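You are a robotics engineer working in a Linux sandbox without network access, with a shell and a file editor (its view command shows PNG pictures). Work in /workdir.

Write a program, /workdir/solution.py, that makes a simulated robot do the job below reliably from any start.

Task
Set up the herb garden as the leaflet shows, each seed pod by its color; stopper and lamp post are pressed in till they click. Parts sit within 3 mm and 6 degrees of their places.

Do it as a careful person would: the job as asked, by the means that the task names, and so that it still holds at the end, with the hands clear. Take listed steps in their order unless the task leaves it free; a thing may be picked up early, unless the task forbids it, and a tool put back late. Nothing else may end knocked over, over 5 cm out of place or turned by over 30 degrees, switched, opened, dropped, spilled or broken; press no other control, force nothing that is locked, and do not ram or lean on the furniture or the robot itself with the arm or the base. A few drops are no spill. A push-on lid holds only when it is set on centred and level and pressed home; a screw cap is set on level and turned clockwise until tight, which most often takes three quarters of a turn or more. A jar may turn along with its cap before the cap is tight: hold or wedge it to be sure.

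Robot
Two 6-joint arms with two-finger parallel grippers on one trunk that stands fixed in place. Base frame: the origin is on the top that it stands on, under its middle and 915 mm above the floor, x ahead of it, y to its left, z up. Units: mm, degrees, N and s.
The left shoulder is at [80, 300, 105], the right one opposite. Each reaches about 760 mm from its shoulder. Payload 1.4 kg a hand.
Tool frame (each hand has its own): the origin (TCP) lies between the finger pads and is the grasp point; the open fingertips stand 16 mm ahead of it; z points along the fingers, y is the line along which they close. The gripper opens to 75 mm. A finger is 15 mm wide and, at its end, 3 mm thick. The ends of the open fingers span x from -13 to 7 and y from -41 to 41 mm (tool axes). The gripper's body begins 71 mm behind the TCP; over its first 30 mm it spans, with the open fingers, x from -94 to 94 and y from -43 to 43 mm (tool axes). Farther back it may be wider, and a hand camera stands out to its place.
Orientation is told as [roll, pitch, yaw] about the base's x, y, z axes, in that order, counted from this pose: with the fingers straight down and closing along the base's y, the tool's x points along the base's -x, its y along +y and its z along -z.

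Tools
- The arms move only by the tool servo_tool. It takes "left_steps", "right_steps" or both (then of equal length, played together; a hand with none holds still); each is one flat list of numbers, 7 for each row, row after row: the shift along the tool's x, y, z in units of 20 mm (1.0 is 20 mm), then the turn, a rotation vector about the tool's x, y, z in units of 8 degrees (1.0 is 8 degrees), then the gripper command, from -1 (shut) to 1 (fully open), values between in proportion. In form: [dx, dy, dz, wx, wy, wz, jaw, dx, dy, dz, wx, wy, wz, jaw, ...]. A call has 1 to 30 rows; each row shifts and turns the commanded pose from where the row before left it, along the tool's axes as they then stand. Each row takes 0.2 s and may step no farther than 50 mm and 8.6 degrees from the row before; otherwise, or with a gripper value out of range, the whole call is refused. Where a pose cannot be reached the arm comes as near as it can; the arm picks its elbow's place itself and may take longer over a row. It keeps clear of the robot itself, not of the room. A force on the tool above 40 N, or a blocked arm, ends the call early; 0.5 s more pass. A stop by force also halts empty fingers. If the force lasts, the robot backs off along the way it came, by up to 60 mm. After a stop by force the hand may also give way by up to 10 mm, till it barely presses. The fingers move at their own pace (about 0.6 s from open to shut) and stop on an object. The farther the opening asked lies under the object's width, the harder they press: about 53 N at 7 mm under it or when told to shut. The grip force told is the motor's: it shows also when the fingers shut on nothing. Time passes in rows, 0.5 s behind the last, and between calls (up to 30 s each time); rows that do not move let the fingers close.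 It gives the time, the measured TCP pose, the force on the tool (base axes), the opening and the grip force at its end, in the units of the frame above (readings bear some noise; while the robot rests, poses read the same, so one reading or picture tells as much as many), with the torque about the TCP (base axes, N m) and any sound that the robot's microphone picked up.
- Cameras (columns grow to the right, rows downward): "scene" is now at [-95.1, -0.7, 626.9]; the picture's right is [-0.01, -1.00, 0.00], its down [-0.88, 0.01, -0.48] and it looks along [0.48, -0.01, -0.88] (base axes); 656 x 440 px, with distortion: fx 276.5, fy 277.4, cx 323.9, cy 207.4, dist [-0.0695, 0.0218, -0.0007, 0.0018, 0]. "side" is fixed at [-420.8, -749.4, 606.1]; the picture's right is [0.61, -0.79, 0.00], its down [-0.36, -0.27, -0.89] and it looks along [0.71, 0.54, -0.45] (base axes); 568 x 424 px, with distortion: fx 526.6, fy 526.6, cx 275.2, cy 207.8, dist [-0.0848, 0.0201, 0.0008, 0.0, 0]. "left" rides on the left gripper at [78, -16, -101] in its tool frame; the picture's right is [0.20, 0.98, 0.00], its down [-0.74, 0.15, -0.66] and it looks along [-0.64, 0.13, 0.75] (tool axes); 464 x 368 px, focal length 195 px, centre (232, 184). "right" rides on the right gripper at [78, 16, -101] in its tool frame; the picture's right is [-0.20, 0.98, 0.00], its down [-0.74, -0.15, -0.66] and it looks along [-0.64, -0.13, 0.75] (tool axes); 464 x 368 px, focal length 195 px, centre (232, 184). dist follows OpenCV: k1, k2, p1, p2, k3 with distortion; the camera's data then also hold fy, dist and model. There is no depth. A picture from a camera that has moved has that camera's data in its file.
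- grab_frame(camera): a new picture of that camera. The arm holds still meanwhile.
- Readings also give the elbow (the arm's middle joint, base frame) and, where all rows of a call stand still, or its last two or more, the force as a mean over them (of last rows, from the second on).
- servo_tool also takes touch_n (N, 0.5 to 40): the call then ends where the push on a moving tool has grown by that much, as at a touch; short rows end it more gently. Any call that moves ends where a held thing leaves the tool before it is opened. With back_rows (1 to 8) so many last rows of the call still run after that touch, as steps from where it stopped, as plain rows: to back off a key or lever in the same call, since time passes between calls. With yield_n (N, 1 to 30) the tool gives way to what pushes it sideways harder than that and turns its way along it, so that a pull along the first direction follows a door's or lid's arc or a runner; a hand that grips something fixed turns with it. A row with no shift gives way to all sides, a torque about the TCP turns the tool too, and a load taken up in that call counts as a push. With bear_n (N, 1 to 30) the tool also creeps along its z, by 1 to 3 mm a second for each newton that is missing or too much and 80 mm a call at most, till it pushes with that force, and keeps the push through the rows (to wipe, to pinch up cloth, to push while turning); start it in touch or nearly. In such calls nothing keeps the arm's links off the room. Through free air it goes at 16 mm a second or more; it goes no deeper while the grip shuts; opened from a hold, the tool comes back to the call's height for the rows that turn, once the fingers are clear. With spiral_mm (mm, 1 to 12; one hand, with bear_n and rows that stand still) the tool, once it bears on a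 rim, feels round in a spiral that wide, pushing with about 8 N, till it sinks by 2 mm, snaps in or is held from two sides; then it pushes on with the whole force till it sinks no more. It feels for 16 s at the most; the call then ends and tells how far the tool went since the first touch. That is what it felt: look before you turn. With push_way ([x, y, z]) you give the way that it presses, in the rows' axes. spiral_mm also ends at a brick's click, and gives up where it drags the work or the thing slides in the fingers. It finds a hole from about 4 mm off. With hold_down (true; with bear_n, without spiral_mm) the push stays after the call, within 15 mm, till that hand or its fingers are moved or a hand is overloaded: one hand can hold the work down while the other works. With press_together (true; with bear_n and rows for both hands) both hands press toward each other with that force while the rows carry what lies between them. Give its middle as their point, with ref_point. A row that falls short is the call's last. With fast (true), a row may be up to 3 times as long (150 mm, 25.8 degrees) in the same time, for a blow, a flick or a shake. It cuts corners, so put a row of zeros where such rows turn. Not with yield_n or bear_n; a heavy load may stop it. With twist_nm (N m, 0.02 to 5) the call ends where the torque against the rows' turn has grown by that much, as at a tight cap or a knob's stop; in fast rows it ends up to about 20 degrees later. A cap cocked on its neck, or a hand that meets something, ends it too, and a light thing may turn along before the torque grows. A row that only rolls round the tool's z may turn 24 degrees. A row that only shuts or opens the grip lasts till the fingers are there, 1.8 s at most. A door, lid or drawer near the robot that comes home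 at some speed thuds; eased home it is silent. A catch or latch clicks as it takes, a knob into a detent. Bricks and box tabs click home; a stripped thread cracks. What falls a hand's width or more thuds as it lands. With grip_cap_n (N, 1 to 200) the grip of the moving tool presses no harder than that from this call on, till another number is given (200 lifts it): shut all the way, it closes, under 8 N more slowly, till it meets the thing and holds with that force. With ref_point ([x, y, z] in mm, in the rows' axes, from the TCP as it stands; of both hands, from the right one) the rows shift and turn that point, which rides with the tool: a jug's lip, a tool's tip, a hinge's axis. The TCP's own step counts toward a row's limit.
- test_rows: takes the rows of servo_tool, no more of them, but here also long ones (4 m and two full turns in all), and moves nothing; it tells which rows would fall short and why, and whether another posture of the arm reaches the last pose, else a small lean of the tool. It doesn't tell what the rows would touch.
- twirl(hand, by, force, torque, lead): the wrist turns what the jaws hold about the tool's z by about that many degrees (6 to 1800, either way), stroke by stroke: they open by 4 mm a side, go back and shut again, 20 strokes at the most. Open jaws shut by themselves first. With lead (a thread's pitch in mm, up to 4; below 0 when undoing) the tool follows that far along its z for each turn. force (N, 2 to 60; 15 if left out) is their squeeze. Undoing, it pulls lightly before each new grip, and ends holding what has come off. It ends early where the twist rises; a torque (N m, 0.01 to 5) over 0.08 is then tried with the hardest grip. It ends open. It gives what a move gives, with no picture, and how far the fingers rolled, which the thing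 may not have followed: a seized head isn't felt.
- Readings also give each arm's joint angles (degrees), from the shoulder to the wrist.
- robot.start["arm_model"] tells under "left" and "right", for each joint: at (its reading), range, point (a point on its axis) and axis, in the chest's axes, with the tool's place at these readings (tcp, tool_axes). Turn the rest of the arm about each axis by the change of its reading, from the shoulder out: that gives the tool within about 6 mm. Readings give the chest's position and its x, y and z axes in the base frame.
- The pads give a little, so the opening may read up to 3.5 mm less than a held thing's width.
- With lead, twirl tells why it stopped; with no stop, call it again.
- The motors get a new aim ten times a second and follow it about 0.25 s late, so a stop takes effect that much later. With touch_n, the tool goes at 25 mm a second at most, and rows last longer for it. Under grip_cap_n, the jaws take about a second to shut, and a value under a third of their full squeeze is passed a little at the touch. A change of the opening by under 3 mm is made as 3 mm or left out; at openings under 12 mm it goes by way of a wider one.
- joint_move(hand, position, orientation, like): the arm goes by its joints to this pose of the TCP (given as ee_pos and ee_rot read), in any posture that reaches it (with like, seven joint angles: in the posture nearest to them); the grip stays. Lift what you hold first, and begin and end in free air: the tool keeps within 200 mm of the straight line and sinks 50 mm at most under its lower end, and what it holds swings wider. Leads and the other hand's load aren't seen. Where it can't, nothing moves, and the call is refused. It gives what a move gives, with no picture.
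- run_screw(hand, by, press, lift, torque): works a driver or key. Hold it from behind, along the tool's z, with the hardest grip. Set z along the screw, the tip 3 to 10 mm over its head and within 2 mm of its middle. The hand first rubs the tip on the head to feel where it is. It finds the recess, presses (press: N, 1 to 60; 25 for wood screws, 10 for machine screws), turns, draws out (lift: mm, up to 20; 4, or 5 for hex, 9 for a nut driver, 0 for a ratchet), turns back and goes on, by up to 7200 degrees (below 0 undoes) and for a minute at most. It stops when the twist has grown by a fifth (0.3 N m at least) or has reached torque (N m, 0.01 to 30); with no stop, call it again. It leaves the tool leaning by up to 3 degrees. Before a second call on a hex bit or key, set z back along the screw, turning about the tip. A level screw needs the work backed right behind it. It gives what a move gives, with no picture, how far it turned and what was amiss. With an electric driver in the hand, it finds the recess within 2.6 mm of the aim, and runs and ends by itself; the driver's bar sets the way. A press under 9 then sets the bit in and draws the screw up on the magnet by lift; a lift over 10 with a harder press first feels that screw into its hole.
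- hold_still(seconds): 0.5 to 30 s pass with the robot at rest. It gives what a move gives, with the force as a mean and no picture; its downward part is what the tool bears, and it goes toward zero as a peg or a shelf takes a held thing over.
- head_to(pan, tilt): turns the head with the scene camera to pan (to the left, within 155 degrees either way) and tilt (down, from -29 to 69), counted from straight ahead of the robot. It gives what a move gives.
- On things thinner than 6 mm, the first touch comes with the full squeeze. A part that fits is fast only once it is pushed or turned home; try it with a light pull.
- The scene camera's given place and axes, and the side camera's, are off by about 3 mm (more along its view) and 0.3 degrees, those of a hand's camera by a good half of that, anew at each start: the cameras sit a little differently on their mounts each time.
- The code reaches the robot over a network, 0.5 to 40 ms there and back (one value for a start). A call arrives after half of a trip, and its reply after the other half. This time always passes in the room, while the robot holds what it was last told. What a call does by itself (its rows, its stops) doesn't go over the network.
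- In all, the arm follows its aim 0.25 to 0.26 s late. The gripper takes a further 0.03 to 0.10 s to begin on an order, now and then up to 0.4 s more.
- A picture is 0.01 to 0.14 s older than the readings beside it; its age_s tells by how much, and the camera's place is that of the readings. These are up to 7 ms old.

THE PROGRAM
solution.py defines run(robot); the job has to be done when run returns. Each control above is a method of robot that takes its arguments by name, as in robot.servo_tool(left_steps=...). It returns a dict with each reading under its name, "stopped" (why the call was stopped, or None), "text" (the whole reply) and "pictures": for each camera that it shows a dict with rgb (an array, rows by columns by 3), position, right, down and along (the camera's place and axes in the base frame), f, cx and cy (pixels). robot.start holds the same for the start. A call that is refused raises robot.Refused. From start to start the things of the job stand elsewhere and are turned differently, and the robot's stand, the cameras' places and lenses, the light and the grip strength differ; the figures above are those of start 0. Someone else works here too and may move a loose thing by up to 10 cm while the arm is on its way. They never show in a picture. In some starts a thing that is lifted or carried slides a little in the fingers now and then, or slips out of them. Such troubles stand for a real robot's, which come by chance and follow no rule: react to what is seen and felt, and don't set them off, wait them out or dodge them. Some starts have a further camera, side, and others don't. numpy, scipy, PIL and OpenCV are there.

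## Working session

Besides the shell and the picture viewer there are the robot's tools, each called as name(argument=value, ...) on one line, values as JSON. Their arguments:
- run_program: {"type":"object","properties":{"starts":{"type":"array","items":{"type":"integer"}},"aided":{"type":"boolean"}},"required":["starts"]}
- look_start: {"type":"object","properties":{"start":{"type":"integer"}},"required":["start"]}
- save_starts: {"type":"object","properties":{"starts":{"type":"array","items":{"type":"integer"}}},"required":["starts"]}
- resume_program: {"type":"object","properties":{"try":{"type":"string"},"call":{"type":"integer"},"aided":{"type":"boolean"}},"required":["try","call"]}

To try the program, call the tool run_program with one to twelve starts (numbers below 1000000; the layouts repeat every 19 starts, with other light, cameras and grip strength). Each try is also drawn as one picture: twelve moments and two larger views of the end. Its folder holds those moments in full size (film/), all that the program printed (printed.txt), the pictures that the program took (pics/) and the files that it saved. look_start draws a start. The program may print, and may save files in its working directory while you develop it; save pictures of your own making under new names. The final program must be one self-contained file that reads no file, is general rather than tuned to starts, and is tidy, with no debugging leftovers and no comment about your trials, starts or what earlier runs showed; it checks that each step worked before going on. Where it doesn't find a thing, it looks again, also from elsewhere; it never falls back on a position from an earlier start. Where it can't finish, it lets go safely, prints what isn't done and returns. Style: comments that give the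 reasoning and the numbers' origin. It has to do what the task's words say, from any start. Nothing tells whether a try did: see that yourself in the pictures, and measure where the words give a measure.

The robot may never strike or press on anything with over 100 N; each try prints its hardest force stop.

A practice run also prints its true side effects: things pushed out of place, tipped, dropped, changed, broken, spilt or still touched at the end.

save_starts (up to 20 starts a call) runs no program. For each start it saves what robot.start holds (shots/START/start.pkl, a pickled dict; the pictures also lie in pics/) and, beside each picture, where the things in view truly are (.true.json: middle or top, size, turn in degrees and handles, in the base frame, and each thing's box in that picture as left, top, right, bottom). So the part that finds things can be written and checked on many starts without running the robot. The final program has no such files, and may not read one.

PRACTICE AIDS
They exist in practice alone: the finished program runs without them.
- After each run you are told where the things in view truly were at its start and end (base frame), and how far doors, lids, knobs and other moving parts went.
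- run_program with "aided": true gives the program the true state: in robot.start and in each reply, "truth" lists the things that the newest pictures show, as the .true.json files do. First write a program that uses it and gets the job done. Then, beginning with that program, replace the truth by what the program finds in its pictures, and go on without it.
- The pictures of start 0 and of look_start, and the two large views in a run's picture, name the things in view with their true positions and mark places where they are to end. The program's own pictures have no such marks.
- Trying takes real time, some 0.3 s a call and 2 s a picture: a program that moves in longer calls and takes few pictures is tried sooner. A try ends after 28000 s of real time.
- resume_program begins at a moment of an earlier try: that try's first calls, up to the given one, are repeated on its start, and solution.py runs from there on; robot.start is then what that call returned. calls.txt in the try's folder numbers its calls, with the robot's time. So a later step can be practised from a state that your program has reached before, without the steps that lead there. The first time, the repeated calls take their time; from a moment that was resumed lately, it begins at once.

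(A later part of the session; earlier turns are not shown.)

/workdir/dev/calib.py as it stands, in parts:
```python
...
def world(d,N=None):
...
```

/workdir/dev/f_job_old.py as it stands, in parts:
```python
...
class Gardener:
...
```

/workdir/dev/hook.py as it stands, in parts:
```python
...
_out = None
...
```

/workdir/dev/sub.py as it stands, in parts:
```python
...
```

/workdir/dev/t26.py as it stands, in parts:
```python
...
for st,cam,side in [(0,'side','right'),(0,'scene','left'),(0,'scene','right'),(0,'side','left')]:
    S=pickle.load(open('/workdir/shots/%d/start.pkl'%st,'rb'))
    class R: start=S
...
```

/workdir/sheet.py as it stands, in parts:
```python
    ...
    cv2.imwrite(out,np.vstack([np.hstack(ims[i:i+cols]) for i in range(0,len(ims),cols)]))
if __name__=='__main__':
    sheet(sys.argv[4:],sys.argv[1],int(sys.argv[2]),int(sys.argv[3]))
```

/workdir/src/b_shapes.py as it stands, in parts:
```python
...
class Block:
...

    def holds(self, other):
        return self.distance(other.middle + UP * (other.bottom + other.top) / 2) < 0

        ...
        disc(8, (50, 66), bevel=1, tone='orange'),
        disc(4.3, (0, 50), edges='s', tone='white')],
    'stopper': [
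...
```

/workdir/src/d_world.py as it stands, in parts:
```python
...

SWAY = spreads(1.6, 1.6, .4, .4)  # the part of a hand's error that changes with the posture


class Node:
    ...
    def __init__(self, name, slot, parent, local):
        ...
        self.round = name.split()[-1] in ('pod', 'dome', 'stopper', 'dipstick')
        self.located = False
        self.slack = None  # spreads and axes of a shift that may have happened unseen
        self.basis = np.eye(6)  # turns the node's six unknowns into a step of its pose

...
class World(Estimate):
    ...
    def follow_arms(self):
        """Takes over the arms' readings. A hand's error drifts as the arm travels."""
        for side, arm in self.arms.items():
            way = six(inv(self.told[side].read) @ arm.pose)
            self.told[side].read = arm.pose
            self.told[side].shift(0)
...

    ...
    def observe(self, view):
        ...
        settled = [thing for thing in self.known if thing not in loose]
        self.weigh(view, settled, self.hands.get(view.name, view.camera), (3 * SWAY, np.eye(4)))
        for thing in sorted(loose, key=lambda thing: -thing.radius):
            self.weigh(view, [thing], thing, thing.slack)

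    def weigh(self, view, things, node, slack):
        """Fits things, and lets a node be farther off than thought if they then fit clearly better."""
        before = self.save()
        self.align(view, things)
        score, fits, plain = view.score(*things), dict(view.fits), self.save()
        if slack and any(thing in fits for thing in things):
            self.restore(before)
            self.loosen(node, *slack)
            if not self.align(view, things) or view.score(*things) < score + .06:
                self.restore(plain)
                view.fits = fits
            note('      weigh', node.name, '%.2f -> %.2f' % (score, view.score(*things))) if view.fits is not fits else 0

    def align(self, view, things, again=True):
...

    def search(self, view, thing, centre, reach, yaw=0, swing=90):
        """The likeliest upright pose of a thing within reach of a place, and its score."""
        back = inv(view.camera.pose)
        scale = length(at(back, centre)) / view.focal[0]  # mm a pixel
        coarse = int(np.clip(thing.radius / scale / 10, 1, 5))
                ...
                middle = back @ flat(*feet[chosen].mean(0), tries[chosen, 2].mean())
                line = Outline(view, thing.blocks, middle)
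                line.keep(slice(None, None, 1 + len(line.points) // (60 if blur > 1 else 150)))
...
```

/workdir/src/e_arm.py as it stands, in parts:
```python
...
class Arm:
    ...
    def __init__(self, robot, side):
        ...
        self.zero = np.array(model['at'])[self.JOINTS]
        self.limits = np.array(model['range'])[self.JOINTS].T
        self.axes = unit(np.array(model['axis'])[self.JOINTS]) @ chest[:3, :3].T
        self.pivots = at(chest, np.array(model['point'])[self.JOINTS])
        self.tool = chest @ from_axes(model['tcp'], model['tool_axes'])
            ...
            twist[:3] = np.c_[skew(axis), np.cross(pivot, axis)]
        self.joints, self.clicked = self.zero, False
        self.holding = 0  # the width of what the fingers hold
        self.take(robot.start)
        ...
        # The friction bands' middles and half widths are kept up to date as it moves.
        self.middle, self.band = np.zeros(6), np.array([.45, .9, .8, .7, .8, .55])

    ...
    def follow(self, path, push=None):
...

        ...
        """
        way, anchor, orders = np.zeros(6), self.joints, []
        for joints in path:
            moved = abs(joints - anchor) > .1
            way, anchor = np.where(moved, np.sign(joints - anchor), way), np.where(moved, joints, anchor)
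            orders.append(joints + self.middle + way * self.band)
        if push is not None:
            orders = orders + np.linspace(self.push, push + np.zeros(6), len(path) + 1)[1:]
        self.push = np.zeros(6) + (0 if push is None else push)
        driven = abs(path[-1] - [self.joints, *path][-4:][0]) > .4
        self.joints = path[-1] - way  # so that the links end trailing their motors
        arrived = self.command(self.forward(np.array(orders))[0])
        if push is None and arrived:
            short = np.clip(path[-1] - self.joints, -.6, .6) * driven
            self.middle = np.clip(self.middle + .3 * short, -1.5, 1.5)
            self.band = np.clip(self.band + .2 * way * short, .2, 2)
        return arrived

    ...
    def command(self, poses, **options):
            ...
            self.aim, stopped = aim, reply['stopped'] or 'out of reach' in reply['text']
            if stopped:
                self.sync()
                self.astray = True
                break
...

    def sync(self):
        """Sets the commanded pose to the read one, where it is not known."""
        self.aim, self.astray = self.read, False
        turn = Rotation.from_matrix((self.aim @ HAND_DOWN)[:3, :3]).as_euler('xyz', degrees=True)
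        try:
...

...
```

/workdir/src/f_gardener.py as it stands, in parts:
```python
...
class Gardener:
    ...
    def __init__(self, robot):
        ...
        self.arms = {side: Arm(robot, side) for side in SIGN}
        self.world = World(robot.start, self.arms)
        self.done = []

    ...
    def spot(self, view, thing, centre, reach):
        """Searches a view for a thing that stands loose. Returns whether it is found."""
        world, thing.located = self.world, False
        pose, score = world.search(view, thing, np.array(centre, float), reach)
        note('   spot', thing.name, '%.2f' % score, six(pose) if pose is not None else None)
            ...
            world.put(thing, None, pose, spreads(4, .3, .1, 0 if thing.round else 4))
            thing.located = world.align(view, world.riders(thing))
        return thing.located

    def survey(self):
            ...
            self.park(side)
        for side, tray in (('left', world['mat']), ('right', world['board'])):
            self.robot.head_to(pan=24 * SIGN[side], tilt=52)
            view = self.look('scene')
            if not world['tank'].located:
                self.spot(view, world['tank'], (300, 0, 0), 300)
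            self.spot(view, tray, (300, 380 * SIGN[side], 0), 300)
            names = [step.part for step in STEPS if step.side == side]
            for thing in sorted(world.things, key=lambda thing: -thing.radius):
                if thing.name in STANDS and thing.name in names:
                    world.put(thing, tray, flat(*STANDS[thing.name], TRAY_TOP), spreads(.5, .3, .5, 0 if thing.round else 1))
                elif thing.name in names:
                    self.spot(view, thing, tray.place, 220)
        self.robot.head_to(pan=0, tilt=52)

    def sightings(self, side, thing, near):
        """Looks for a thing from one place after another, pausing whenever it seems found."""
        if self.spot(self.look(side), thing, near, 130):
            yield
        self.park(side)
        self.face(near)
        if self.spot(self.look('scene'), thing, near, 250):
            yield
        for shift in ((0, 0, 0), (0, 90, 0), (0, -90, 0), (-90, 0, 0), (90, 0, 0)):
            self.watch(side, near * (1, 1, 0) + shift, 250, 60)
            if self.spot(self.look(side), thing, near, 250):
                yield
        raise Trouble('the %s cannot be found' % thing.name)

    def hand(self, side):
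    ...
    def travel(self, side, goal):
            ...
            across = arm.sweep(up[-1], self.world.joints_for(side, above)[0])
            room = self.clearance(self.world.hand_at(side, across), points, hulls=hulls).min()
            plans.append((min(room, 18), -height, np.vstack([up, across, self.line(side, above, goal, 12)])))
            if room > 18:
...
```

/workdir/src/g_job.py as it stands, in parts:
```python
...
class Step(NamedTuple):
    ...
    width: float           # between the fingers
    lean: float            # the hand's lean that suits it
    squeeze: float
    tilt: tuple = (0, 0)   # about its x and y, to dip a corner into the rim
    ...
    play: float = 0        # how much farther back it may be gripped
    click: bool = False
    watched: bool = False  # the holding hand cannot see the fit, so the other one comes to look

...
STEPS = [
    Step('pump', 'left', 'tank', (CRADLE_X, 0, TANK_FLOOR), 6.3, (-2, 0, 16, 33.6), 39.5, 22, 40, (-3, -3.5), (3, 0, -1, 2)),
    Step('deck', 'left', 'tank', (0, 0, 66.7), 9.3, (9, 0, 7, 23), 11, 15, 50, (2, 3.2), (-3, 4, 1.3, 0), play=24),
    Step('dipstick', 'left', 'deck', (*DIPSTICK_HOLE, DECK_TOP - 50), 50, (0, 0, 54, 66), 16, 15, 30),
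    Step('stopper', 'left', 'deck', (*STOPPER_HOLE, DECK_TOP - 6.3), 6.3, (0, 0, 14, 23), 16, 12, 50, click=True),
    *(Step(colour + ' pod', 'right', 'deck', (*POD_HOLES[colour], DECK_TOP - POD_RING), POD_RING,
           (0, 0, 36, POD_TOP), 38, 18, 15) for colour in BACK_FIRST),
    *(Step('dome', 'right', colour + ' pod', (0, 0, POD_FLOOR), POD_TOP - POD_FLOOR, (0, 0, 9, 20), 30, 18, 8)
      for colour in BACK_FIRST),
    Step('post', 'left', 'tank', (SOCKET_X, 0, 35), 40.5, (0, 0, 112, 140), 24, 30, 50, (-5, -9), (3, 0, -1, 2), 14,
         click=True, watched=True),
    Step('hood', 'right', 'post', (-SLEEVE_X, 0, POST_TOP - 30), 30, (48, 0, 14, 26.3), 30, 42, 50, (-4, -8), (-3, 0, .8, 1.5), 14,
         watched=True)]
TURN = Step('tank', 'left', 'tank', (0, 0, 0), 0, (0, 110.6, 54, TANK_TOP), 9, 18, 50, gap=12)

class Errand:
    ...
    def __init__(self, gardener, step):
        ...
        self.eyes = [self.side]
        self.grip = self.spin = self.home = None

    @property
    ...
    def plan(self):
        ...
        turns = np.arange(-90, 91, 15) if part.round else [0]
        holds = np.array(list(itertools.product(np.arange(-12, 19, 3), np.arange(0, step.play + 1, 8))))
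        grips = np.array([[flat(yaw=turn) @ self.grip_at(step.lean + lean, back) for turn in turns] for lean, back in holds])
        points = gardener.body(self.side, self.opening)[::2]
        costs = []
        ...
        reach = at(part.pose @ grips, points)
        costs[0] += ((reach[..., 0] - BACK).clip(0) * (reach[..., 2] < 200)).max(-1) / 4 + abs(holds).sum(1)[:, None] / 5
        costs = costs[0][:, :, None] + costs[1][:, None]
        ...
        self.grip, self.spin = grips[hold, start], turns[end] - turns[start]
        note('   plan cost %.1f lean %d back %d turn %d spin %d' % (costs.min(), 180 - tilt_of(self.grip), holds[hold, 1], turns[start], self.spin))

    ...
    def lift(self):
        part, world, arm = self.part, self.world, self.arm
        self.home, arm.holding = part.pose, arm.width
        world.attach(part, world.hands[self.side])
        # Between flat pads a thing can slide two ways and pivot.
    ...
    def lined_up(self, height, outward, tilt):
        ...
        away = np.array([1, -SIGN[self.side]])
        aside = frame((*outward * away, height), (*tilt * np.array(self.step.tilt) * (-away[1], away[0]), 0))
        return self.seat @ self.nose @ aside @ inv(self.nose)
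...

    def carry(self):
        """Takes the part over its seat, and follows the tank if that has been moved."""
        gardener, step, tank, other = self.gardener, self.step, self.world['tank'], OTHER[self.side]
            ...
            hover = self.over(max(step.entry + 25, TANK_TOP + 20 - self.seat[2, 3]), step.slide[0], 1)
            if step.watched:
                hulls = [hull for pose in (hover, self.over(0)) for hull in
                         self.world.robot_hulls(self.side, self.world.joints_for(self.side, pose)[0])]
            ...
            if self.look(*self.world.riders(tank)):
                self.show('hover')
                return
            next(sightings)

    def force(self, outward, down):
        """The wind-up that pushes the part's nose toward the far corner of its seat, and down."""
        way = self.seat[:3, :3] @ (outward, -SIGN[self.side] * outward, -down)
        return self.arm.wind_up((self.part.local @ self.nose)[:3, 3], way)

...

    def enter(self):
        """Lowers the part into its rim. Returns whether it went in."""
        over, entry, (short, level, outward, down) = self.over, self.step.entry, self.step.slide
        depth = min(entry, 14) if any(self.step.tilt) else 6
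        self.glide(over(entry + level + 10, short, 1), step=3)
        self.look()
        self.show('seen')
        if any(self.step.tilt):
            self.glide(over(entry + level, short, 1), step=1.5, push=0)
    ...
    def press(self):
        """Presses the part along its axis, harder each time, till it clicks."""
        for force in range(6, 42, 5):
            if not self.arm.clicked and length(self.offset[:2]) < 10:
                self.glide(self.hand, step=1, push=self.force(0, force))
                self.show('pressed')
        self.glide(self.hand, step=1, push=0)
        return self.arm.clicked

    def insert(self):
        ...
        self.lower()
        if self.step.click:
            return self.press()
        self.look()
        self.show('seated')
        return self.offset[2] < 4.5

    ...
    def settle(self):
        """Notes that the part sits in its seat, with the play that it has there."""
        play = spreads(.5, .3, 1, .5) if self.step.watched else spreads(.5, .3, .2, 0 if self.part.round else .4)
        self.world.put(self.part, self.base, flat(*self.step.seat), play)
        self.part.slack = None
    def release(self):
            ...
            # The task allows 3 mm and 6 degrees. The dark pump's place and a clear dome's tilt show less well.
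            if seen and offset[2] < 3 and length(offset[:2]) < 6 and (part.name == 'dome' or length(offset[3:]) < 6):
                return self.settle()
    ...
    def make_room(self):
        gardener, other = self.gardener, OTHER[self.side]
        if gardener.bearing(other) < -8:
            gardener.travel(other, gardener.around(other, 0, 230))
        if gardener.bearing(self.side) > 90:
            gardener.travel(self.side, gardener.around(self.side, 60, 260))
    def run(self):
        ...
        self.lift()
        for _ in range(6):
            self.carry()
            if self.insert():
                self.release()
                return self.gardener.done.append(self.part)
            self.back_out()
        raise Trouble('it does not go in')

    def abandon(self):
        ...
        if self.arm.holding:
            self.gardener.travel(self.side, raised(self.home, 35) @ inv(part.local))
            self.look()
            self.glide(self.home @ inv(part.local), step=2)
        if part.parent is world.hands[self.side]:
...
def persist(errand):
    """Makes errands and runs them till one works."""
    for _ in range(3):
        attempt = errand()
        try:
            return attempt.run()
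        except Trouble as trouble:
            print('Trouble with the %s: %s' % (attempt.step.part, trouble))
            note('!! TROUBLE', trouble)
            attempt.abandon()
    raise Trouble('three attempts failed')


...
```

run_program(starts=[0,7], aided=true)

```text
start 0: the program ran to its end; ended at 249 s after 143 calls; force stops 0; side effects: none; picture: runs/033_start0/film.png
truly, at the start (base frame, mm): herb garden tank middle [320.0, 60.0, 38.0], turned -88.0 degrees; water pump middle [352.0, 261.0, 32.0], turned -96.0 degrees; pod deck middle [248.0, 371.0, 21.0], turned -96.0 degrees; basil seed pod middle [262.0, -426.0, 33.0], turned -87.0 degrees; clear dome middle [319.0, -303.0, 23.0], turned -87.0 degrees; chili seed pod middle [268.0, -546.0, 33.0], turned -87.0 degrees; clear dome middle [322.0, -363.0, 23.0], turned -87.0 degrees; dill seed pod middle [256.0, -307.0, 33.0], turned -87.0 degrees; clear dome middle [325.0, -423.0, 23.0], turned -87.0 degrees; thyme seed pod middle [259.0, -366.0, 33.0], turned -87.0 degrees; clear dome middle [328.0, -483.0, 23.0], turned -87.0 degrees; mint seed pod middle [265.0, -486.0, 33.0], turned -87.0 degrees; clear dome middle [331.0, -543.0, 23.0], turned -87.0 degrees; orange dipstick middle [366.0, 400.0, 42.0], turned -96.0 degrees; grow lamp hood middle [432.0, -418.0, 26.0], turned -87.0 degrees; teal filler stopper middle [359.0, 335.0, 21.0], turned -96.0 degrees
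truly, at the end (base frame, mm): herb garden tank middle [320.0, 60.0, 38.0], turned -88.0 degrees; water pump middle [352.0, 261.0, 32.0], turned -96.0 degrees; pod deck middle [248.0, 371.0, 21.0], turned -96.0 degrees; basil seed pod middle [261.0, -427.0, 33.0], turned -87.0 degrees; clear dome middle [319.0, -301.0, 23.0], turned -87.0 degrees; chili seed pod middle [268.0, -547.0, 33.0], turned -87.0 degrees; clear dome middle [322.0, -362.0, 23.0], turned -87.0 degrees; dill seed pod middle [255.0, -305.0, 33.0], turned -87.0 degrees; clear dome middle [325.0, -423.0, 23.0], turned -87.0 degrees; thyme seed pod middle [259.0, -367.0, 33.0], turned -87.0 degrees; clear dome middle [328.0, -483.0, 23.0], turned -87.0 degrees; mint seed pod middle [265.0, -486.0, 33.0], turned -87.0 degrees; clear dome middle [331.0, -543.0, 23.0], turned -87.0 degrees; orange dipstick middle [366.0, 400.0, 42.0], turned -96.0 degrees; grow lamp hood middle [432.0, -418.0, 26.0], turned -87.0 degrees; teal filler stopper middle [359.0, 335.0, 21.0], turned -96.0 degrees
calls 143 real 561 cpu 29

start 7: the program ran to its end; ended at 251 s after 146 calls; force stops 0; side effects: none; picture: runs/033_start7/film.png
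truly, at the start (base frame, mm): herb garden tank middle [335.0, 35.0, 38.0], turned -92.0 degrees; water pump middle [352.0, 241.0, 32.0], turned -98.0 degrees; pod deck middle [253.0, 356.0, 21.0], turned -98.0 degrees; basil seed pod middle [231.0, -418.0, 33.0], turned -92.0 degrees; clear dome middle [298.0, -300.0, 23.0], turned -92.0 degrees; chili seed pod middle [226.0, -537.0, 33.0], turned -92.0 degrees; clear dome middle [296.0, -360.0, 23.0], turned -92.0 degrees; dill seed pod middle [235.0, -298.0, 33.0], turned -92.0 degrees; clear dome middle [294.0, -420.0, 23.0], turned -92.0 degrees; thyme seed pod middle [233.0, -358.0, 33.0], turned -92.0 degrees; clear dome middle [291.0, -480.0, 23.0], turned -92.0 degrees; mint seed pod middle [228.0, -477.0, 33.0], turned -92.0 degrees; clear dome middle [289.0, -540.0, 23.0], turned -92.0 degrees; orange dipstick middle [372.0, 379.0, 42.0], turned -98.0 degrees; grow lamp hood middle [401.0, -424.0, 26.0], turned -92.0 degrees; teal filler stopper middle [363.0, 315.0, 21.0], turned -98.0 degrees
truly, at the end (base frame, mm): herb garden tank middle [335.0, 35.0, 38.0], turned -92.0 degrees; water pump middle [352.0, 241.0, 32.0], turned -98.0 degrees; pod deck middle [253.0, 356.0, 21.0], turned -98.0 degrees; basil seed pod middle [231.0, -418.0, 33.0], turned -92.0 degrees; clear dome middle [298.0, -301.0, 23.0], turned -92.0 degrees; chili seed pod middle [226.0, -538.0, 33.0], turned -92.0 degrees; clear dome middle [296.0, -361.0, 23.0], turned -92.0 degrees; dill seed pod middle [235.0, -297.0, 33.0], turned -92.0 degrees; clear dome middle [293.0, -420.0, 23.0], turned -92.0 degrees; thyme seed pod middle [232.0, -356.0, 33.0], turned -92.0 degrees; clear dome middle [291.0, -481.0, 23.0],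 turned -92.0 degrees; mint seed pod middle [228.0, -479.0, 33.0], turned -92.0 degrees; clear dome middle [288.0, -541.0, 23.0], turned -92.0 degrees; orange dipstick middle [372.0, 379.0, 42.0], turned -98.0 degrees; grow lamp hood middle [401.0, -424.0, 26.0], turned -92.0 degrees; teal filler stopper middle [363.0, 315.0, 21.0], turned -98.0 degrees
calls 146 real 539 cpu 30
```

```bash
cd /workdir; grep -h 'SQ\|text\|Trace' runs/033_start0/out.txt runs/033_start7/out.txt | cut -c1-200; cat runs/033_start0/printed.txt | head; python dev/t32.py 030 2>&1 | tail -30
```

```text
SQ dome [ 316.8 -301.4    8.9] 12 29.2 11.4
SQ dome [ 320.5 -362.3    8.9] 18 28.4 14.3
SQ dome [ 323.3 -423.4    8.8] 25 28.8 25.2
SQ dome [ 325.9 -483.8    8.9] 35 28.8 29.6
SQ dome [ 329.  -543.6    8.9] 53 28.4 53.2
SQ purple pod [ 256.5 -366.3    8.8] 20 37.1 15.8
SQ blue pod [ 261.9 -485.9    9. ] 25 37.1 25.8
SQ green pod [ 258.7 -426.     8.7] 30 37.4 25.9
SQ red pod [ 264.5 -546.3    9. ] 40 37.1 36.4
SQ yellow pod [ 252.7 -304.8    8.4] 53 36.7 53.1
SQ dome [ 299.4 -303.3    9.1] 12 29.0 11.0
SQ dome [ 297.3 -362.5    9. ] 18 28.6 14.9
SQ dome [ 294.5 -422.3    9. ] 25 28.8 23.5
SQ dome [ 291.8 -482.9    8.7] 35 28.6 33.4
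SQ dome [ 289.  -543.     8.7] 53 27.8 50.4
SQ purple pod [ 232.6 -357.8    8.9] 20 37.2 16.7
SQ blue pod [ 228.4 -480.5    8.8] 25 37.2 23.8
SQ green pod [ 231.  -419.     8.5] 30 37.2 30.4
SQ red pod [ 226.1 -539.8    8.7] 40 37.2 39.4
SQ yellow pod [ 235.  -298.6    8.7] 53 36.8 50.9
calls 143 real 561 cpu 29
pump 12 width [39.4 39.4 39.4 39.6 39.6] tilt err [0.6 0.7 0.9] blocked first 3 sunk xy [0.8 2.4 3.1 3.2]
deck 11 width [11.4 11.5 11.5 11.6 11.6] tilt err [0.4 0.9 1. ] blocked first 1 sunk xy [ 0.9  1.4  1.6 10.5]
dipstick 10:w15.7/l30/t0/b0 11:w15.7/l14/t1/b0 14:w15.5/l18/t1/b0 20:w15.5/l27/t1/b0 21:w15.4/l18/t0/b1 24:w15.6/l24/t1/b0 28:w15.7/l24/t1/b0 t3:w15.7/l14/t0/b6 31:w15.1/l24/t1/b1 32:w15.5/l30/t0/b0 t4:w15.7/l27/t0/b0
dipstick 11 width [15.1 15.4 15.6 15.7 15.7] tilt err [0.4 0.9 1.1] blocked first 3 sunk xy [1.1 2.2 3.2 4.6]
stopper 10:w13.4/l11/t0/b0 11:w13.3/l11/t1/b0 14:w13.3/l11/t1/b1 20:w12.9/l27/t11/b1 20:w12.9/l24/t2/b0 21:w12.4/l11/t0/b0 24:w13.2/l11/t0/b1 28:w12.5/l21/t0/b0 31:w12.2/l24/t5/b3 32:w13.0/l11/t2/b0 t4:w13.2/l24/t7/b1
stopper 11 width [12.2 12.4 13.  13.3 13.4] tilt err [ 0.7  5.4 10.2] blocked first 5 sunk xy [0.7 1.7 2.5 2.8]
pod 50 width [37.1 37.2 37.4 37.6 37.8] tilt err [0.5 0.9 1.9] blocked first 6 sunk xy [0.9 1.5 2.3 6.8]
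dome 53 width [28.5 28.7 29.  29.4 29.4] tilt err [0.4 0.8 6.7] blocked first 11 sunk xy [0.8 2.  2.8 5.6]
post 10 width [23.2 23.2 23.3 23.4 23.5] tilt err [10.8 11.3 11.8] blocked first 1 sunk xy [1.2 2.3 3.5 4.9]
hood 19 width [29.4 29.4 29.5 29.6 29.6] tilt err [0.4 0.8 1.2] blocked first 8 sunk xy [ 2.2  4.4  5.  12.3]
```

```bash
cd /workdir; cp -r src src_030; cd dev; cat > /tmp/ed1.py <<'E'
from sub import sub
# ---- shapes
sub('src/b_shapes.py',
"""    def holds(self, other):""",
"""    def moved(self, shift):
        return Block(self.half, (self.bottom + shift[2], self.top + shift[2]), (self.middle + shift)[:2], self.radius,
                     self.bevel, self.taper, self.edges, self.hole, self.solid, self.tone, self.shade)

    def holds(self, other):""",
"disc(4.3, (0, 50), edges='s', tone='white')", "disc(4.3, (0, 50), bevel=1.5, edges='bs', tone='white')")
# ---- world
sub('src/d_world.py',
"""        self.weigh(view, settled, self.hands.get(view.name, view.camera), (3 * SWAY, np.eye(4)))
        for thing in sorted(loose, key=lambda thing: -thing.radius):
            self.weigh(view, [thing], thing, thing.slack)

    def weigh(self, view, things, node, slack):
        \"\"\"Fits things, and lets a node be farther off than thought if they then fit clearly better.\"\"\"
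        before = self.save()
        self.align(view, things)
        score, fits, plain = view.score(*things), dict(view.fits), self.save()
        if slack and any(thing in fits for thing in things):
            self.restore(before)
            self.loosen(node, *slack)
            if not self.align(view, things) or view.score(*things) < score + .06:
                self.restore(plain)
                view.fits = fits
            note('      weigh', node.name, '%.2f -> %.2f' % (score, view.score(*things))) if view.fits is not fits else 0
""",
"""        slacks = [(self.hands[view.name], 3 * SWAY, np.eye(4))] if view.name in self.hands else []
        self.weigh(view, settled, slacks + [(tank, SHOVE, np.eye(4))] * (tank in settled))
        for thing in sorted(loose, key=lambda thing: -thing.radius):
            self.weigh(view, [thing], [(thing, *thing.slack)] if thing.slack else [])

    def weigh(self, view, things, slacks):
        \"\"\"Fits things, and lets a node be farther off than thought if they then fit clearly better.\"\"\"
        before = self.save()
        self.align(view, things)
        for node, spread, axes in slacks:
            score, fits, best = view.score(*things), dict(view.fits), self.save()
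            if node in fits or not node.blocks:
                self.restore(before)
                self.loosen(node, spread, axes)
                if self.align(view, things) and view.score(*things) > score + .06:
                    note('      weigh', node.name, '%.2f -> %.2f' % (score, view.score(*things)))
                    continue
                self.restore(best)
                view.fits = fits
""",
"""SWAY = spreads(1.6, 1.6, .4, .4)  # the part of a hand's error that changes with the posture
""",
"""SWAY = spreads(1.6, 1.6, .4, .4)  # the part of a hand's error that changes with the posture
SHOVE = spreads(8, 0, 0, 5)  # the tank slides at 2 or 3 N, so a part that meets it may push it so far
""",
"""        self.located = False
        self.slack""", """        self.located = False
        self.home = None  # where it stood loose before it was lifted
        self.slack""",
"""    def search(self, view, thing, centre, reach, yaw=0, swing=90):
        \"\"\"The likeliest upright pose of a thing within reach of a place, and its score.\"\"\"
        back = inv(view.camera.pose)
""",
"""    def search(self, view, thing, centre, reach):
        \"\"\"The likeliest upright pose of a thing within reach of a place, and its score.\"\"\"
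        back = inv(view.camera.pose)
        blocks = thing.blocks + [block.moved(at(inv(thing.pose), rider.place))
                                 for rider in self.riders(thing) if rider is not thing for block in rider.blocks]
        yaw, swing = (yaw_of(thing.pose), 40) if thing.located else (0, 90)
""",
"line = Outline(view, thing.blocks, middle)", "line = Outline(view, blocks, middle)")
# ---- arm
sub('src/e_arm.py',
"""        self.limits = np.array(model['range'])[self.JOINTS].T
""","""        self.limits = np.array(model['range'])[self.JOINTS].T
        self.limits[0, 2] = 33  # with a straighter elbow the wrist no longer follows its command
""",
"""        self.joints, self.clicked = self.zero, False
""","""        self.joints, self.clicked, self.partner = self.zero, False, None
""",
"np.array([.45, .9, .8, .7, .8, .55])","np.array([.35, 1, .8, .7, .65, .55])",
"""        way, anchor, orders = np.zeros(6), self.joints, []
        for joints in path:
            moved = abs(joints - anchor) > .1
            way, anchor = np.where(moved, np.sign(joints - anchor), way), np.where(moved, joints, anchor)
            orders.append(joints + self.middle + way * self.band)
""","""        way, anchor, idle, orders = np.zeros(6), self.joints, np.full(6, np.inf), []
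        # The shoulder's friction grows with its load; its band is kept for a reach of 350 mm.
        loads = np.ones((len(path), 6))
        loads[:, 1] = length(self.forward(path)[0][:, :2, 3] - self.pivots[0, :2]).clip(200) / 350
        for joints, load in zip(path, loads):
            moved = abs(joints - anchor) > .1
            way, anchor = np.where(moved, np.sign(joints - anchor), way), np.where(moved, joints, anchor)
            idle = np.where(moved, 0, idle + 1)
            orders.append(joints + self.middle + way * self.band * load)
""",
"""        driven = abs(path[-1] - [self.joints, *path][-4:][0]) > .4
""","",
"""        if push is None and arrived:
            short = np.clip(path[-1] - self.joints, -.6, .6) * driven
            self.middle = np.clip(self.middle + .3 * short, -1.5, 1.5)
            self.band = np.clip(self.band + .2 * way * short, .2, 2)
""","""        if push is None and arrived and abs(path[-1] - self.joints).max() < 3:
            short = np.clip(path[-1] - self.joints, -.6, .6) * (idle < 4)
            self.middle = np.clip(self.middle + .25 * short, -2, 2)
            self.band = np.clip(self.band + .3 * way * short, .2, 2)
""",
"""            if stopped:
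                self.sync()
""","""            if stopped:  # a stop resets the commands of both arms
                self.partner.sync()
                self.sync()
""",
"""        self.aim, self.astray = self.read, False
""","""        self.aim, self.astray, self.middle = self.read, False, np.zeros(6)
""")
# ---- gardener
sub('src/f_gardener.py',
"""        self.world = World(""","""        for side, arm in self.arms.items():
            arm.partner = self.arms[OTHER[side]]
        self.world = World(""",
"""        world, thing.located = self.world, False
        pose""","""        world, before = self.world, self.world.save()
        pose""",
"""            thing.located = world.align(view, world.riders(thing))
        return thing.located
""","""            if world.align(view, world.riders(thing)):
                return True
        world.restore(before)
        return False
""",
"""        if self.spot(self.look(side), thing, near, 130):
            yield
        self.park(side)
        self.face(near)
        if self.spot(self.look('scene'), thing, near, 250):
            yield
        for shift in ((0, 0, 0), (0, 90, 0), (0, -90, 0), (-90, 0, 0), (90, 0, 0)):
            self.watch(side, near * (1, 1, 0) + shift, 250, 60)
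            if self.spot(self.look(side), thing, near, 250):
                yield
        raise Trouble('the %s cannot be found' % thing.name)
""","""        tank = thing.name == 'tank'
        for camera, reach in self.lookouts(side, near, tank):
            thing.located = thing.located and tank  # the arms go on avoiding the tank's old place
            if self.spot(self.look(camera), thing, near, min(reach, 150) if tank and thing.located else reach):
                yield
        raise Trouble('the %s cannot be found' % thing.name)

    def lookouts(self, side, near, large):
        \"\"\"Brings one camera after another to bear on a place. Gives each, and how far round to search.\"\"\"
        self.face(near)
        yield 'scene' if large else side, 130
        for arm in SIGN if large else [side]:
            self.park(arm)
        yield 'scene', 250
        side = OTHER[side] if self.held(side) else side
        for shift in ((0, 0, 0), (0, 90, 0), (0, -90, 0), (-90, 0, 0), (90, 0, 0)):
            self.watch(side, near * (1, 1, 0) + shift, 250, 60)
            yield side, 250
""",
"""            room = self.clearance(self.world.hand_at(side, across), points, hulls=hulls).min()
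""","""            poses = self.world.hand_at(side, across)
            # It stays over the tank's height everywhere, since someone may have moved the tank.
            room = min(self.clearance(poses, points, hulls=hulls).min(), at(poses, points)[..., 2].min() - TANK_TOP)
""")
E
python /tmp/ed1.py && echo done
```

```text
Traceback (most recent call last):
  File "/tmp/ed1.py", line 1, in <module>
    from sub import sub
ModuleNotFoundError: No module named 'sub'
```

```bash
cd /workdir/dev; export PYTHONPATH=/workdir/dev; python /tmp/ed1.py && cat > /tmp/ed2.py <<'E'
from sub import sub
sub('src/f_gardener.py',
"""        for side, tray in (('left', world['mat']), ('right', world['board'])):
            self.robot.head_to(pan=24 * SIGN[side], tilt=52)
            view = self.look('scene')
            if not world['tank'].located:
                self.spot(view, world['tank'], (300, 0, 0), 300)
            self.spot(view, tray, (300, 380 * SIGN[side], 0), 300)
""","""        for side, tray in (('left', world['mat']), ('right', world['board'])):
            for pan in (24, 36, 12, 48):
                self.robot.head_to(pan=pan * SIGN[side], tilt=52)
                view = self.look('scene')
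                if not world['tank'].located:
                    self.spot(view, world['tank'], (300, 0, 0), 300)
                if self.spot(view, tray, (300, 380 * SIGN[side], 0), 300):
                    break
            else:
                raise Trouble('the %s cannot be found' % tray.name)
""",
"""        self.robot.head_to(pan=0, tilt=52)
""","""        if not world['tank'].located:
            next(self.sightings('left', world['tank'], np.array([300., 0, 0])))
""",
"min(reach, 150) if tank and thing.located else reach", "150 if thing.located else reach")
sub('src/g_job.py',
"    lean: float            # the hand's lean that suits it\n","    leans: tuple           # of the hand: the least, the best and the most\n",
"    click: bool = False\n","    press: float = 0       # the most that it is pressed home with\n    click: bool = False\n",
"39.5, 22, 40,","39.5, (10, 22, 40), 40,",
"11, 15, 50,","11, (3, 15, 33), 50,",
"16, 15, 30),","16, (3, 15, 30), 50),",
"16, 12, 50, click=True)","16, (0, 11, 15), 50, press=42, click=True)",
"38, 18, 15)","38, (6, 18, 36), 25)",
"30, 18, 8)","30, (6, 18, 36), 25)",
"24, 30, 50,","24, (18, 30, 48), 50,",
"         click=True, watched=True)","         press=42, click=True, watched=True)",
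"30, 42, 50,","30, (30, 42, 60), 50,",
"         watched=True)]","         press=6, watched=True)]",
"9, 18, 50, gap=12","9, (6, 18, 36), 50, gap=12",
"""        self.grip = self.spin = self.home = None
""","""        self.grip, self.spin, self.dither = None, 0, np.zeros(2)
""",
"""        holds = np.array(list(itertools.product(np.arange(-12, 19, 3), np.arange(0, step.play + 1, 8))))
        grips = np.array([[flat(yaw=turn) @ self.grip_at(step.lean + lean, back) for turn in turns] for lean, back in holds])
""","""        least, best, most = step.leans
        holds = np.array(list(itertools.product(np.linspace(least, most, 11), np.arange(0, step.play + 1, 8))))
        grips = np.array([[flat(yaw=turn) @ self.grip_at(lean, back) for turn in turns] for lean, back in holds])
""",
"abs(holds).sum(1)[:, None] / 5","abs(holds - (best, 0)).sum(1)[:, None] / 5",
"""        self.home, arm.holding = part.pose, arm.width
""","""        arm.holding = arm.width
        if part.parent is not self.base:
            part.home = part.pose
""",
"aside = frame((*outward * away, height),","aside = frame((*outward * away + self.dither, height),",
"""    def carry(self):
""","""    def carry(self, watched):
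""",
"""            if step.watched:
                hulls""","""            if watched:
                hulls""",
"""            if step.watched:
                self.world.loosen(self.part""","""            if watched:
                self.world.loosen(self.part""",
"""                self.show('hover')
                return
            next(sightings)
""","""                self.show('hover')
                return
            gardener.face(tank.place)  # a large part may hide the tank from the hand that holds it
            if gardener.look('scene').confirms(*self.world.riders(tank)):
                self.show('hover by scene')
                return
            next(sightings)
""",
"""        self.glide(over(entry + level + 10, short, 1), step=3)
        self.look()
        self.show('seen')
""","""        self.glide(over(entry + level + 12, short, 1), step=3)
        self.look()
        self.show('seen')
        self.close_in()
""",
"""    def enter(self):
""","""    def close_in(self):
        \"\"\"Comes down toward the rim in short moves, till friction leaves the part on its line.\"\"\"
        short, level = self.step.slide[:2]
        funnel = any(self.step.tilt)
        for height in np.array([7, 5.5, 4, 4]) + self.step.entry + level + 2 * funnel:
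            self.glide(self.over(height, short, 1), step=1.5)
            goal = self.lined_up(height, short, 1)
            if length((self.part.pose @ self.nose - goal @ self.nose)[:2, 3]) < (1.5 if funnel else .9):
                return

    def enter(self):
""",
"""        for force in range(6, 42, 5):
            if not self.arm.clicked and length(self.offset[:2]) < 10:
                self.glide(self.hand, step=1, push=self.force(0, force))
                self.show('pressed')
        self.glide(self.hand, step=1, push=0)
        return self.arm.clicked
""","""        force = 1
        while force < self.step.press and not self.arm.clicked and length(self.offset[:2]) < 16 and self.offset[2] > -14:
            force += 5
            self.glide(self.hand, step=1, push=self.force(0, force))
            self.show('pressed')
        # The load shifts the readings by millimetres. Eased off at once, the arm would drag the tank that far.
        for force in (*np.arange(force - 6, 2, -6), 0):
            self.glide(self.hand, step=1, push=self.force(0, force))
        self.show('eased')
""",
"""        if self.step.click:
            return self.press()
""","""        if self.step.press:
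            self.press()
        if self.step.click:
            return self.arm.clicked
""",
"return self.offset[2] < 4.5","return self.offset[2] < max(4.5, min(self.step.entry / 2, 6))",
"""        play = spreads(.5, .3, 1, .5) if self.step.watched else spreads(.5, .3, .2, 0 if self.part.round else .4)
""","""        play = spreads(.5, .3, .3, 0 if self.part.round or self.step.click else .4)
""",
"if seen and offset[2] < 3 and","if seen and offset[2] < min(self.step.entry / 2, 6) and",
"""        if gardener.bearing(other) < -8:
            gardener.travel(other, gardener.around(other, 0, 230))
""","""        rest = gardener.around(other, 0, 230)
        if gardener.bearing(other) < 60 and length((gardener.hand(other) - rest)[:3, 3]) > 40:
            gardener.travel(other, rest)
""",
"""        for _ in range(6):
            self.carry()
            if self.insert():
                self.release()
                return self.gardener.done.append(self.part)
            self.back_out()
        raise Trouble('it does not go in')
""","""        # A part from a stand is as hard to put back as to put in, so it gets more tries in one grip.
        standing = self.part.name in STANDS
        for tries in range(12 if standing else 5):
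            self.dither = self.world.random.normal(size=2) * .9 * (tries > 2)
            self.carry(self.step.watched or tries > 1)
            if self.insert():
                self.release()
                return self.gardener.done.append(self.part)
            self.back_out()
            slid = six(self.part.local @ self.grip)
            if not standing and length(slid[:3]) > 7:
                raise Trouble('it has slid in the fingers')
        raise Trouble('it does not go in')
""",
"raised(self.home, 35)","raised(part.home, 35)","self.glide(self.home @","self.glide(part.home @",
"""    for _ in range(3):
        attempt = errand()
        try:
            return attempt.run()
        except Trouble as trouble:
            print('Trouble with the %s: %s' % (attempt.step.part, trouble))
            note('!! TROUBLE', trouble)
            attempt.abandon()
    raise Trouble('three attempts failed')
""","""    attempt = None
    for _ in range(5):
        try:
            if attempt:
                attempt.abandon()
            attempt = errand()
            return attempt.run()
        except Trouble as trouble:
            print('Trouble with the %s: %s' % (attempt.step.part, trouble))
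            note('!! TROUBLE', trouble)
    attempt.abandon()
    raise Trouble('five attempts failed')
""",
"    except Trouble as trouble:\n        print('Stopped","    except (Trouble, robot.Refused) as trouble:\n        print('Stopped")
E
python /tmp/ed2.py && cd .. && python build.py && ls shots | head -30 | tr '\n' ' '; ls shots/0 shots/0/pics; head -c 900 shots/0/pics/*scene*.true.json
```

```text
1738 lines
0 1 10 1001 11 12 123456 13 14 15 16 17 18 19 2 2002 3 3003 38 4 40004 5 50005 6 60006 7 700007 8 800008 9 shots/0:
pics
start.pkl

shots/0/pics:
000_left.json
000_left.png
000_left.true.json
000_right.json
000_right.png
000_right.true.json
000_scene.json
000_scene.png
000_scene.true.json
000_side.json
000_side.png
000_side.true.json
{"time_s": 0.0, "things": [{"name": "herb garden tank", "centre": [320.0, 60.0, 38.0], "size": [230.0, 165.0, 76.0], "yaw": -88.0, "tilt": 0, "foot_top_z": [0.0, 76.0], "box": [247, 142, 346, 212]}, {"name": "water pump", "centre": [352.0, 261.0, 32.0], "size": [40.0, 34.0, 46.0], "yaw": -96.0, "tilt": 0, "foot_top_z": [9.0, 55.0], "box": [214, 161, 235, 179]}, {"name": "pod deck", "centre": [248.0, 371.0, 21.0], "size": [220.0, 130.0, 23.0], "yaw": -96.0, "tilt": 0, "foot_top_z": [9.0, 32.0], "box": [127, 182, 225, 234]}, {"name": "basil seed pod", "centre": [262.0, -426.0, 33.0], "size": [38.0, 38.0, 47.0], "yaw": -87.0, "tilt": 0, "foot_top_z": [9.0, 56.0], "box": [481, 184, 503, 205]}, {"name": "clear dome", "centre": [319.0, -303.0, 23.0], "size": [30.0, 30.0, 28.0], "yaw": -87.0, "tilt": 0, "foot_top_z": [9.0, 37.0], "box": [430, 173, 443, 187]}, {"name": "chili seed pod", "centre"
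```

```bash
cd /workdir/dev; export PYTHONPATH=/workdir/dev; cat > t39.py <<'E'
from lk import *
import json,io
np.set_printoptions(precision=0,suppress=True,linewidth=200)
class R:
    Refused=Exception
NAME={'water pump':'pump','pod deck':'deck','orange dipstick':'dipstick','teal filler stopper':'stopper','grow lamp hood':'hood','basil seed pod':'green pod','chili seed pod':'red pod','dill seed pod':'yellow pod','thyme seed pod':'purple pod','mint seed pod':'blue pod','herb garden tank':'tank','clear dome':'dome'}
def world(s):
    r=R(); r.start=pickle.load(open('/workdir/shots/%d/start.pkl'%s,'rb')); g=m.Gardener(r); w=g.world
    T=json.load(open('/workdir/shots/%d/pics/000_scene.true.json'%s))['things']
    for t in T:
        n=NAME.get(t['name'])
        if not n: continue
        th=next(x for x in w.things if x.name==n and not x.located)
        p=m.flat(*t['centre'][:2],t['foot_top_z'][0],t['yaw']+90)@m.flat({'tank':-12.5,'hood':-58.4}.get(n,0))
        w.put(th,None,p,np.zeros(6))
    if w['dipstick'].located:
        mat=w['dipstick'].pose@m.flat(-78,-40,-9); w.put(w['mat'],None,mat,np.zeros(6)); w.put(w['post'],w['mat'],m.flat(78.2,110.2,9),np.zeros(6))
    return g
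if __name__=='__main__':
  for s in range(19):
    g=world(s); w=g.world; m._out=io.StringIO(); out=[]
    if not all(t.located for t in w.things if t.name!='board'): print(s,'missing',[t.name for t in w.things if not t.located]); 
    for step in m.STEPS:
        if step.part=='deck':
            e=m.Turning(g,m.TURN); tn=e.best_turn(); w['tank'].local=w['tank'].local@m.flat(yaw=tn); out.append('turn%d'%tn)
        e=m.Errand(g,step)
        if not e.part.located: w.put(e.part,e.base,m.flat(*step.seat),np.zeros(6)); g.done.append(e.part); continue
        e.plan(); c=float(m._out.getvalue().split('plan cost')[-1].split()[0])
        P=np.array([e.part.pose@e.grip,m.raised(e.part.pose@e.grip,min(e.clear+30,100)),e.seat@m.flat(yaw=e.spin)@e.grip,e.lined_up(step.entry+12,step.slide[0],1)@m.flat(yaw=e.spin)@e.grip])
        q,miss=w.joints_for(step.side,P)
        if c>12 or miss.max()>.5 or step.part in('stopper','hood'): out.append('%s c%.0f l%.0f e%.0f m%s'%(step.part[:6],c,180-m.tilt_of(e.grip),q[:,2].min(),miss if miss.max()>.5 else ''))
        e.settle(); g.done.append(e.part)
    print(s,' | '.join(out))
E
python t39.py
```

```text
Traceback (most recent call last):
  File "/workdir/dev/t39.py", line 1, in <module>
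    from lk import *
  File "/workdir/dev/lk.py", line 2, in <module>
    import sys,glob,pickle,types,re,numpy as np,cv2
ModuleNotFoundError: No module named 'cv2'
```

```bash
cd /workdir/dev; time python t39.py
```

```text
0 turn14 | stoppe c1 l14 e103 m | hood c2 l48 e72 m
1 turn12 | stoppe c3 l10 e97 m | hood c2 l45 e67 m
2 turn18 | stoppe c0 l10 e97 m | hood c2 l45 e69 m
3 turn-2 | stoppe c0 l10 e93 m | hood c2 l42 e64 m
4 turn8 | stoppe c3 l10 e96 m | hood c2 l45 e67 m
5 turn26 | stoppe c2 l10 e95 m | hood c2 l45 e71 m
6 turn14 | stoppe c2 l12 e101 m | hood c2 l45 e68 m
7 turn10 | stoppe c2 l10 e90 m | hood c1 l42 e63 m
8 turn20 | stoppe c0 l10 e94 m | hood c2 l45 e69 m
9 turn-26 | stoppe c2 l10 e97 m | hood c2 l48 e84 m
10 turn12 | stoppe c3 l10 e98 m | hood c2 l45 e68 m
11 turn14 | stoppe c0 l10 e93 m | hood c2 l45 e68 m
12 turn18 | stoppe c3 l12 e100 m | hood c2 l45 e72 m
13 turn16 | stoppe c2 l10 e99 m | hood c3 l51 e80 m
14 turn-6 | stoppe c0 l10 e93 m | hood c2 l45 e69 m
15 turn18 | stoppe c2 l10 e92 m | hood c2 l45 e68 m
16 turn10 | stoppe c0 l10 e99 m | hood c2 l48 e72 m
17 turn6 | stoppe c2 l12 e95 m | hood c1 l42 e62 m
18 turn16 | stoppe c0 l10 e100 m | hood c2 l45 e69 m
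real	1m45.651s
user	1m40.618s
sys	0m3.391s
```

```bash
cd /workdir; grep -n '== post' runs/030_start4/out.txt; awk '/== hood/{f=1} f' runs/030_start4/out.txt | grep 'look\|spot\|weigh' | head -24 | cut -c1-190; grep 'look.*scene' runs/030_start3/out.txt runs/030_start8/out.txt | cut -c1-150 | head -20
```

```text
739:== post tank
   look 560 right  | all 0.67
   look 562 right  | all 0.70
   look 566 right  | all 0.67
   look 568 right hood 0.67 | all 0.67
   look 572 left tank 0.13 deck 0.24 post 0.22 red 0.16 hood 0.47 | all 0.27
   look 573 right post 0.23 hood 0.53 | all 0.40
   look 574 right post 0.21 hood 0.54 | all 0.40
   spot tank 0.00 None
      weigh camera -0.08 -> 0.40
   look 579 scene board 0.21 mat 0.15 | all 0.43
   spot tank 0.30 [295.4  37.9   0.    0.    0.    9.4]
      weigh hand 0.05 -> 0.16
   look 582 right hood 0.49 | all 0.45
   spot tank 0.23 [ 418.1 -117.5    0.     0.     0.   -19.5]
      weigh hand 0.11 -> 0.36
   look 584 right hood 0.48 | all 0.58
   spot tank 0.38 [180.4 264.2   0.    0.    0.   77.1]
   look 588 left tank -0.01 post -0.03 hood 0.45 | all 0.20
   look 589 right post -0.03 hood 0.61 | all 0.41
   look 592 right yellow 0.01 hood 0.48 | all 0.33
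   spot tank 0.26 [339.7 285.6   9.    0.    0.   70.4]
   look 594 right mat 0.14 hood 0.61 | all 0.38
   spot tank 0.20 [367.8 134.    0.    0.    0.   70.9]
   look 596 right deck 0.03 post -0.03 red -0.04 yellow -0.02 hood 0.55 | all 0.10
runs/030_start3/out.txt:   look 9 scene  | all 0.00
runs/030_start3/out.txt:   look 11 scene  | all 0.60
runs/030_start3/out.txt:   look 57 scene  | all 0.61
runs/030_start3/out.txt:   look 95 scene  | all 0.61
runs/030_start3/out.txt:   look 178 scene  | all 0.59
runs/030_start3/out.txt:   look 197 scene  | all 0.59
runs/030_start8/out.txt:   look 9 scene  | all 0.00
runs/030_start8/out.txt:   look 11 scene  | all 0.58
runs/030_start8/out.txt:   look 71 scene  | all 0.62
runs/030_start8/out.txt:   look 110 scene pump 0.11 | all 0.60
runs/030_start8/out.txt:   look 149 scene  | all 0.62
```

```bash
cd /workdir/dev; cat > t40.py <<'E'
from lk import *
import time
np.set_printoptions(precision=1,suppress=True,linewidth=200)
for n in (572,573,574,579):
    g,cam,pic,truth=load('030_start4:%d'%n); w=g.world; tank=w['tank']; tank.located=True
    t=[x for x in truth if 'tank' in x['name']]
    T=m.flat(*t[0]['centre'][:2],0,t[0]['yaw']+90)@m.flat(-12.5) if t else np.eye(4)
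    print(n,cam,'est',m.six(tank.pose),'true',m.six(T))
    s=w.save(); v=w.open(cam,pic); s=w.save(); t0=time.time(); w.observe(v)
    print('  ->',m.six(tank.pose),'score %.2f'%v.score(*w.riders(tank)),'%.1fs'%(time.time()-t0))
    w.restore(s); t0=time.time()
    if cam=='scene':
        for shift in ((0,0),(60,-70),(-90,40)):
            w.restore(s); tank.local=m.flat(*shift)@tank.local; t0=time.time()
            print('  spot',g.spot(v,tank,tank.place,150),m.six(tank.pose),'score %.2f'%v.score(*w.riders(tank)),'%.1fs'%(time.time()-t0))
E
python t40.py
```

```text
572 left est [296.8  41.9  -0.3   0.1  -0.    6.4] true [305.   55.6   0.    0.    0.   16. ]
      weigh tank -0.04 -> 0.30
  -> [308.7  53.8  -0.3   0.1  -0.   15.8] score 0.30 1.0s
573 right est [296.8  41.9  -0.3   0.1  -0.    6.4] true [305.   55.6   0.    0.    0.   16. ]
  -> [296.8  41.9  -0.3   0.1  -0.    6.4] score -0.06 0.5s
574 right est [296.8  41.9  -0.3   0.1  -0.    6.4] true [305.   55.6   0.    0.    0.   16. ]
  -> [296.8  41.9  -0.3   0.1  -0.    6.4] score -0.06 0.3s
579 scene est [296.8  41.9  -0.3   0.1  -0.    6.4] true [305.   55.6   0.    0.    0.   16. ]
      weigh tank -0.08 -> 0.37
  -> [307.7  55.6  -0.3   0.1  -0.   15.5] score 0.37 0.9s
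   spot tank 0.49 [308.8  54.9   0.    0.    0.   14.9]
  spot True [306.9  55.3   0.1   0.   -0.   15.5] score 0.37 2.8s
   spot tank 0.49 [309.1  55.8   0.    0.    0.   15.4]
  spot True [306.8  55.3   0.1   0.   -0.   15.5] score 0.37 3.2s
   spot tank 0.49 [308.9  56.    0.    0.    0.   14.7]
  spot True [306.9  55.3   0.1   0.   -0.   15.5] score 0.37 3.3s
```

```bash
cd /workdir; python build.py
```

```text
1738 lines
```

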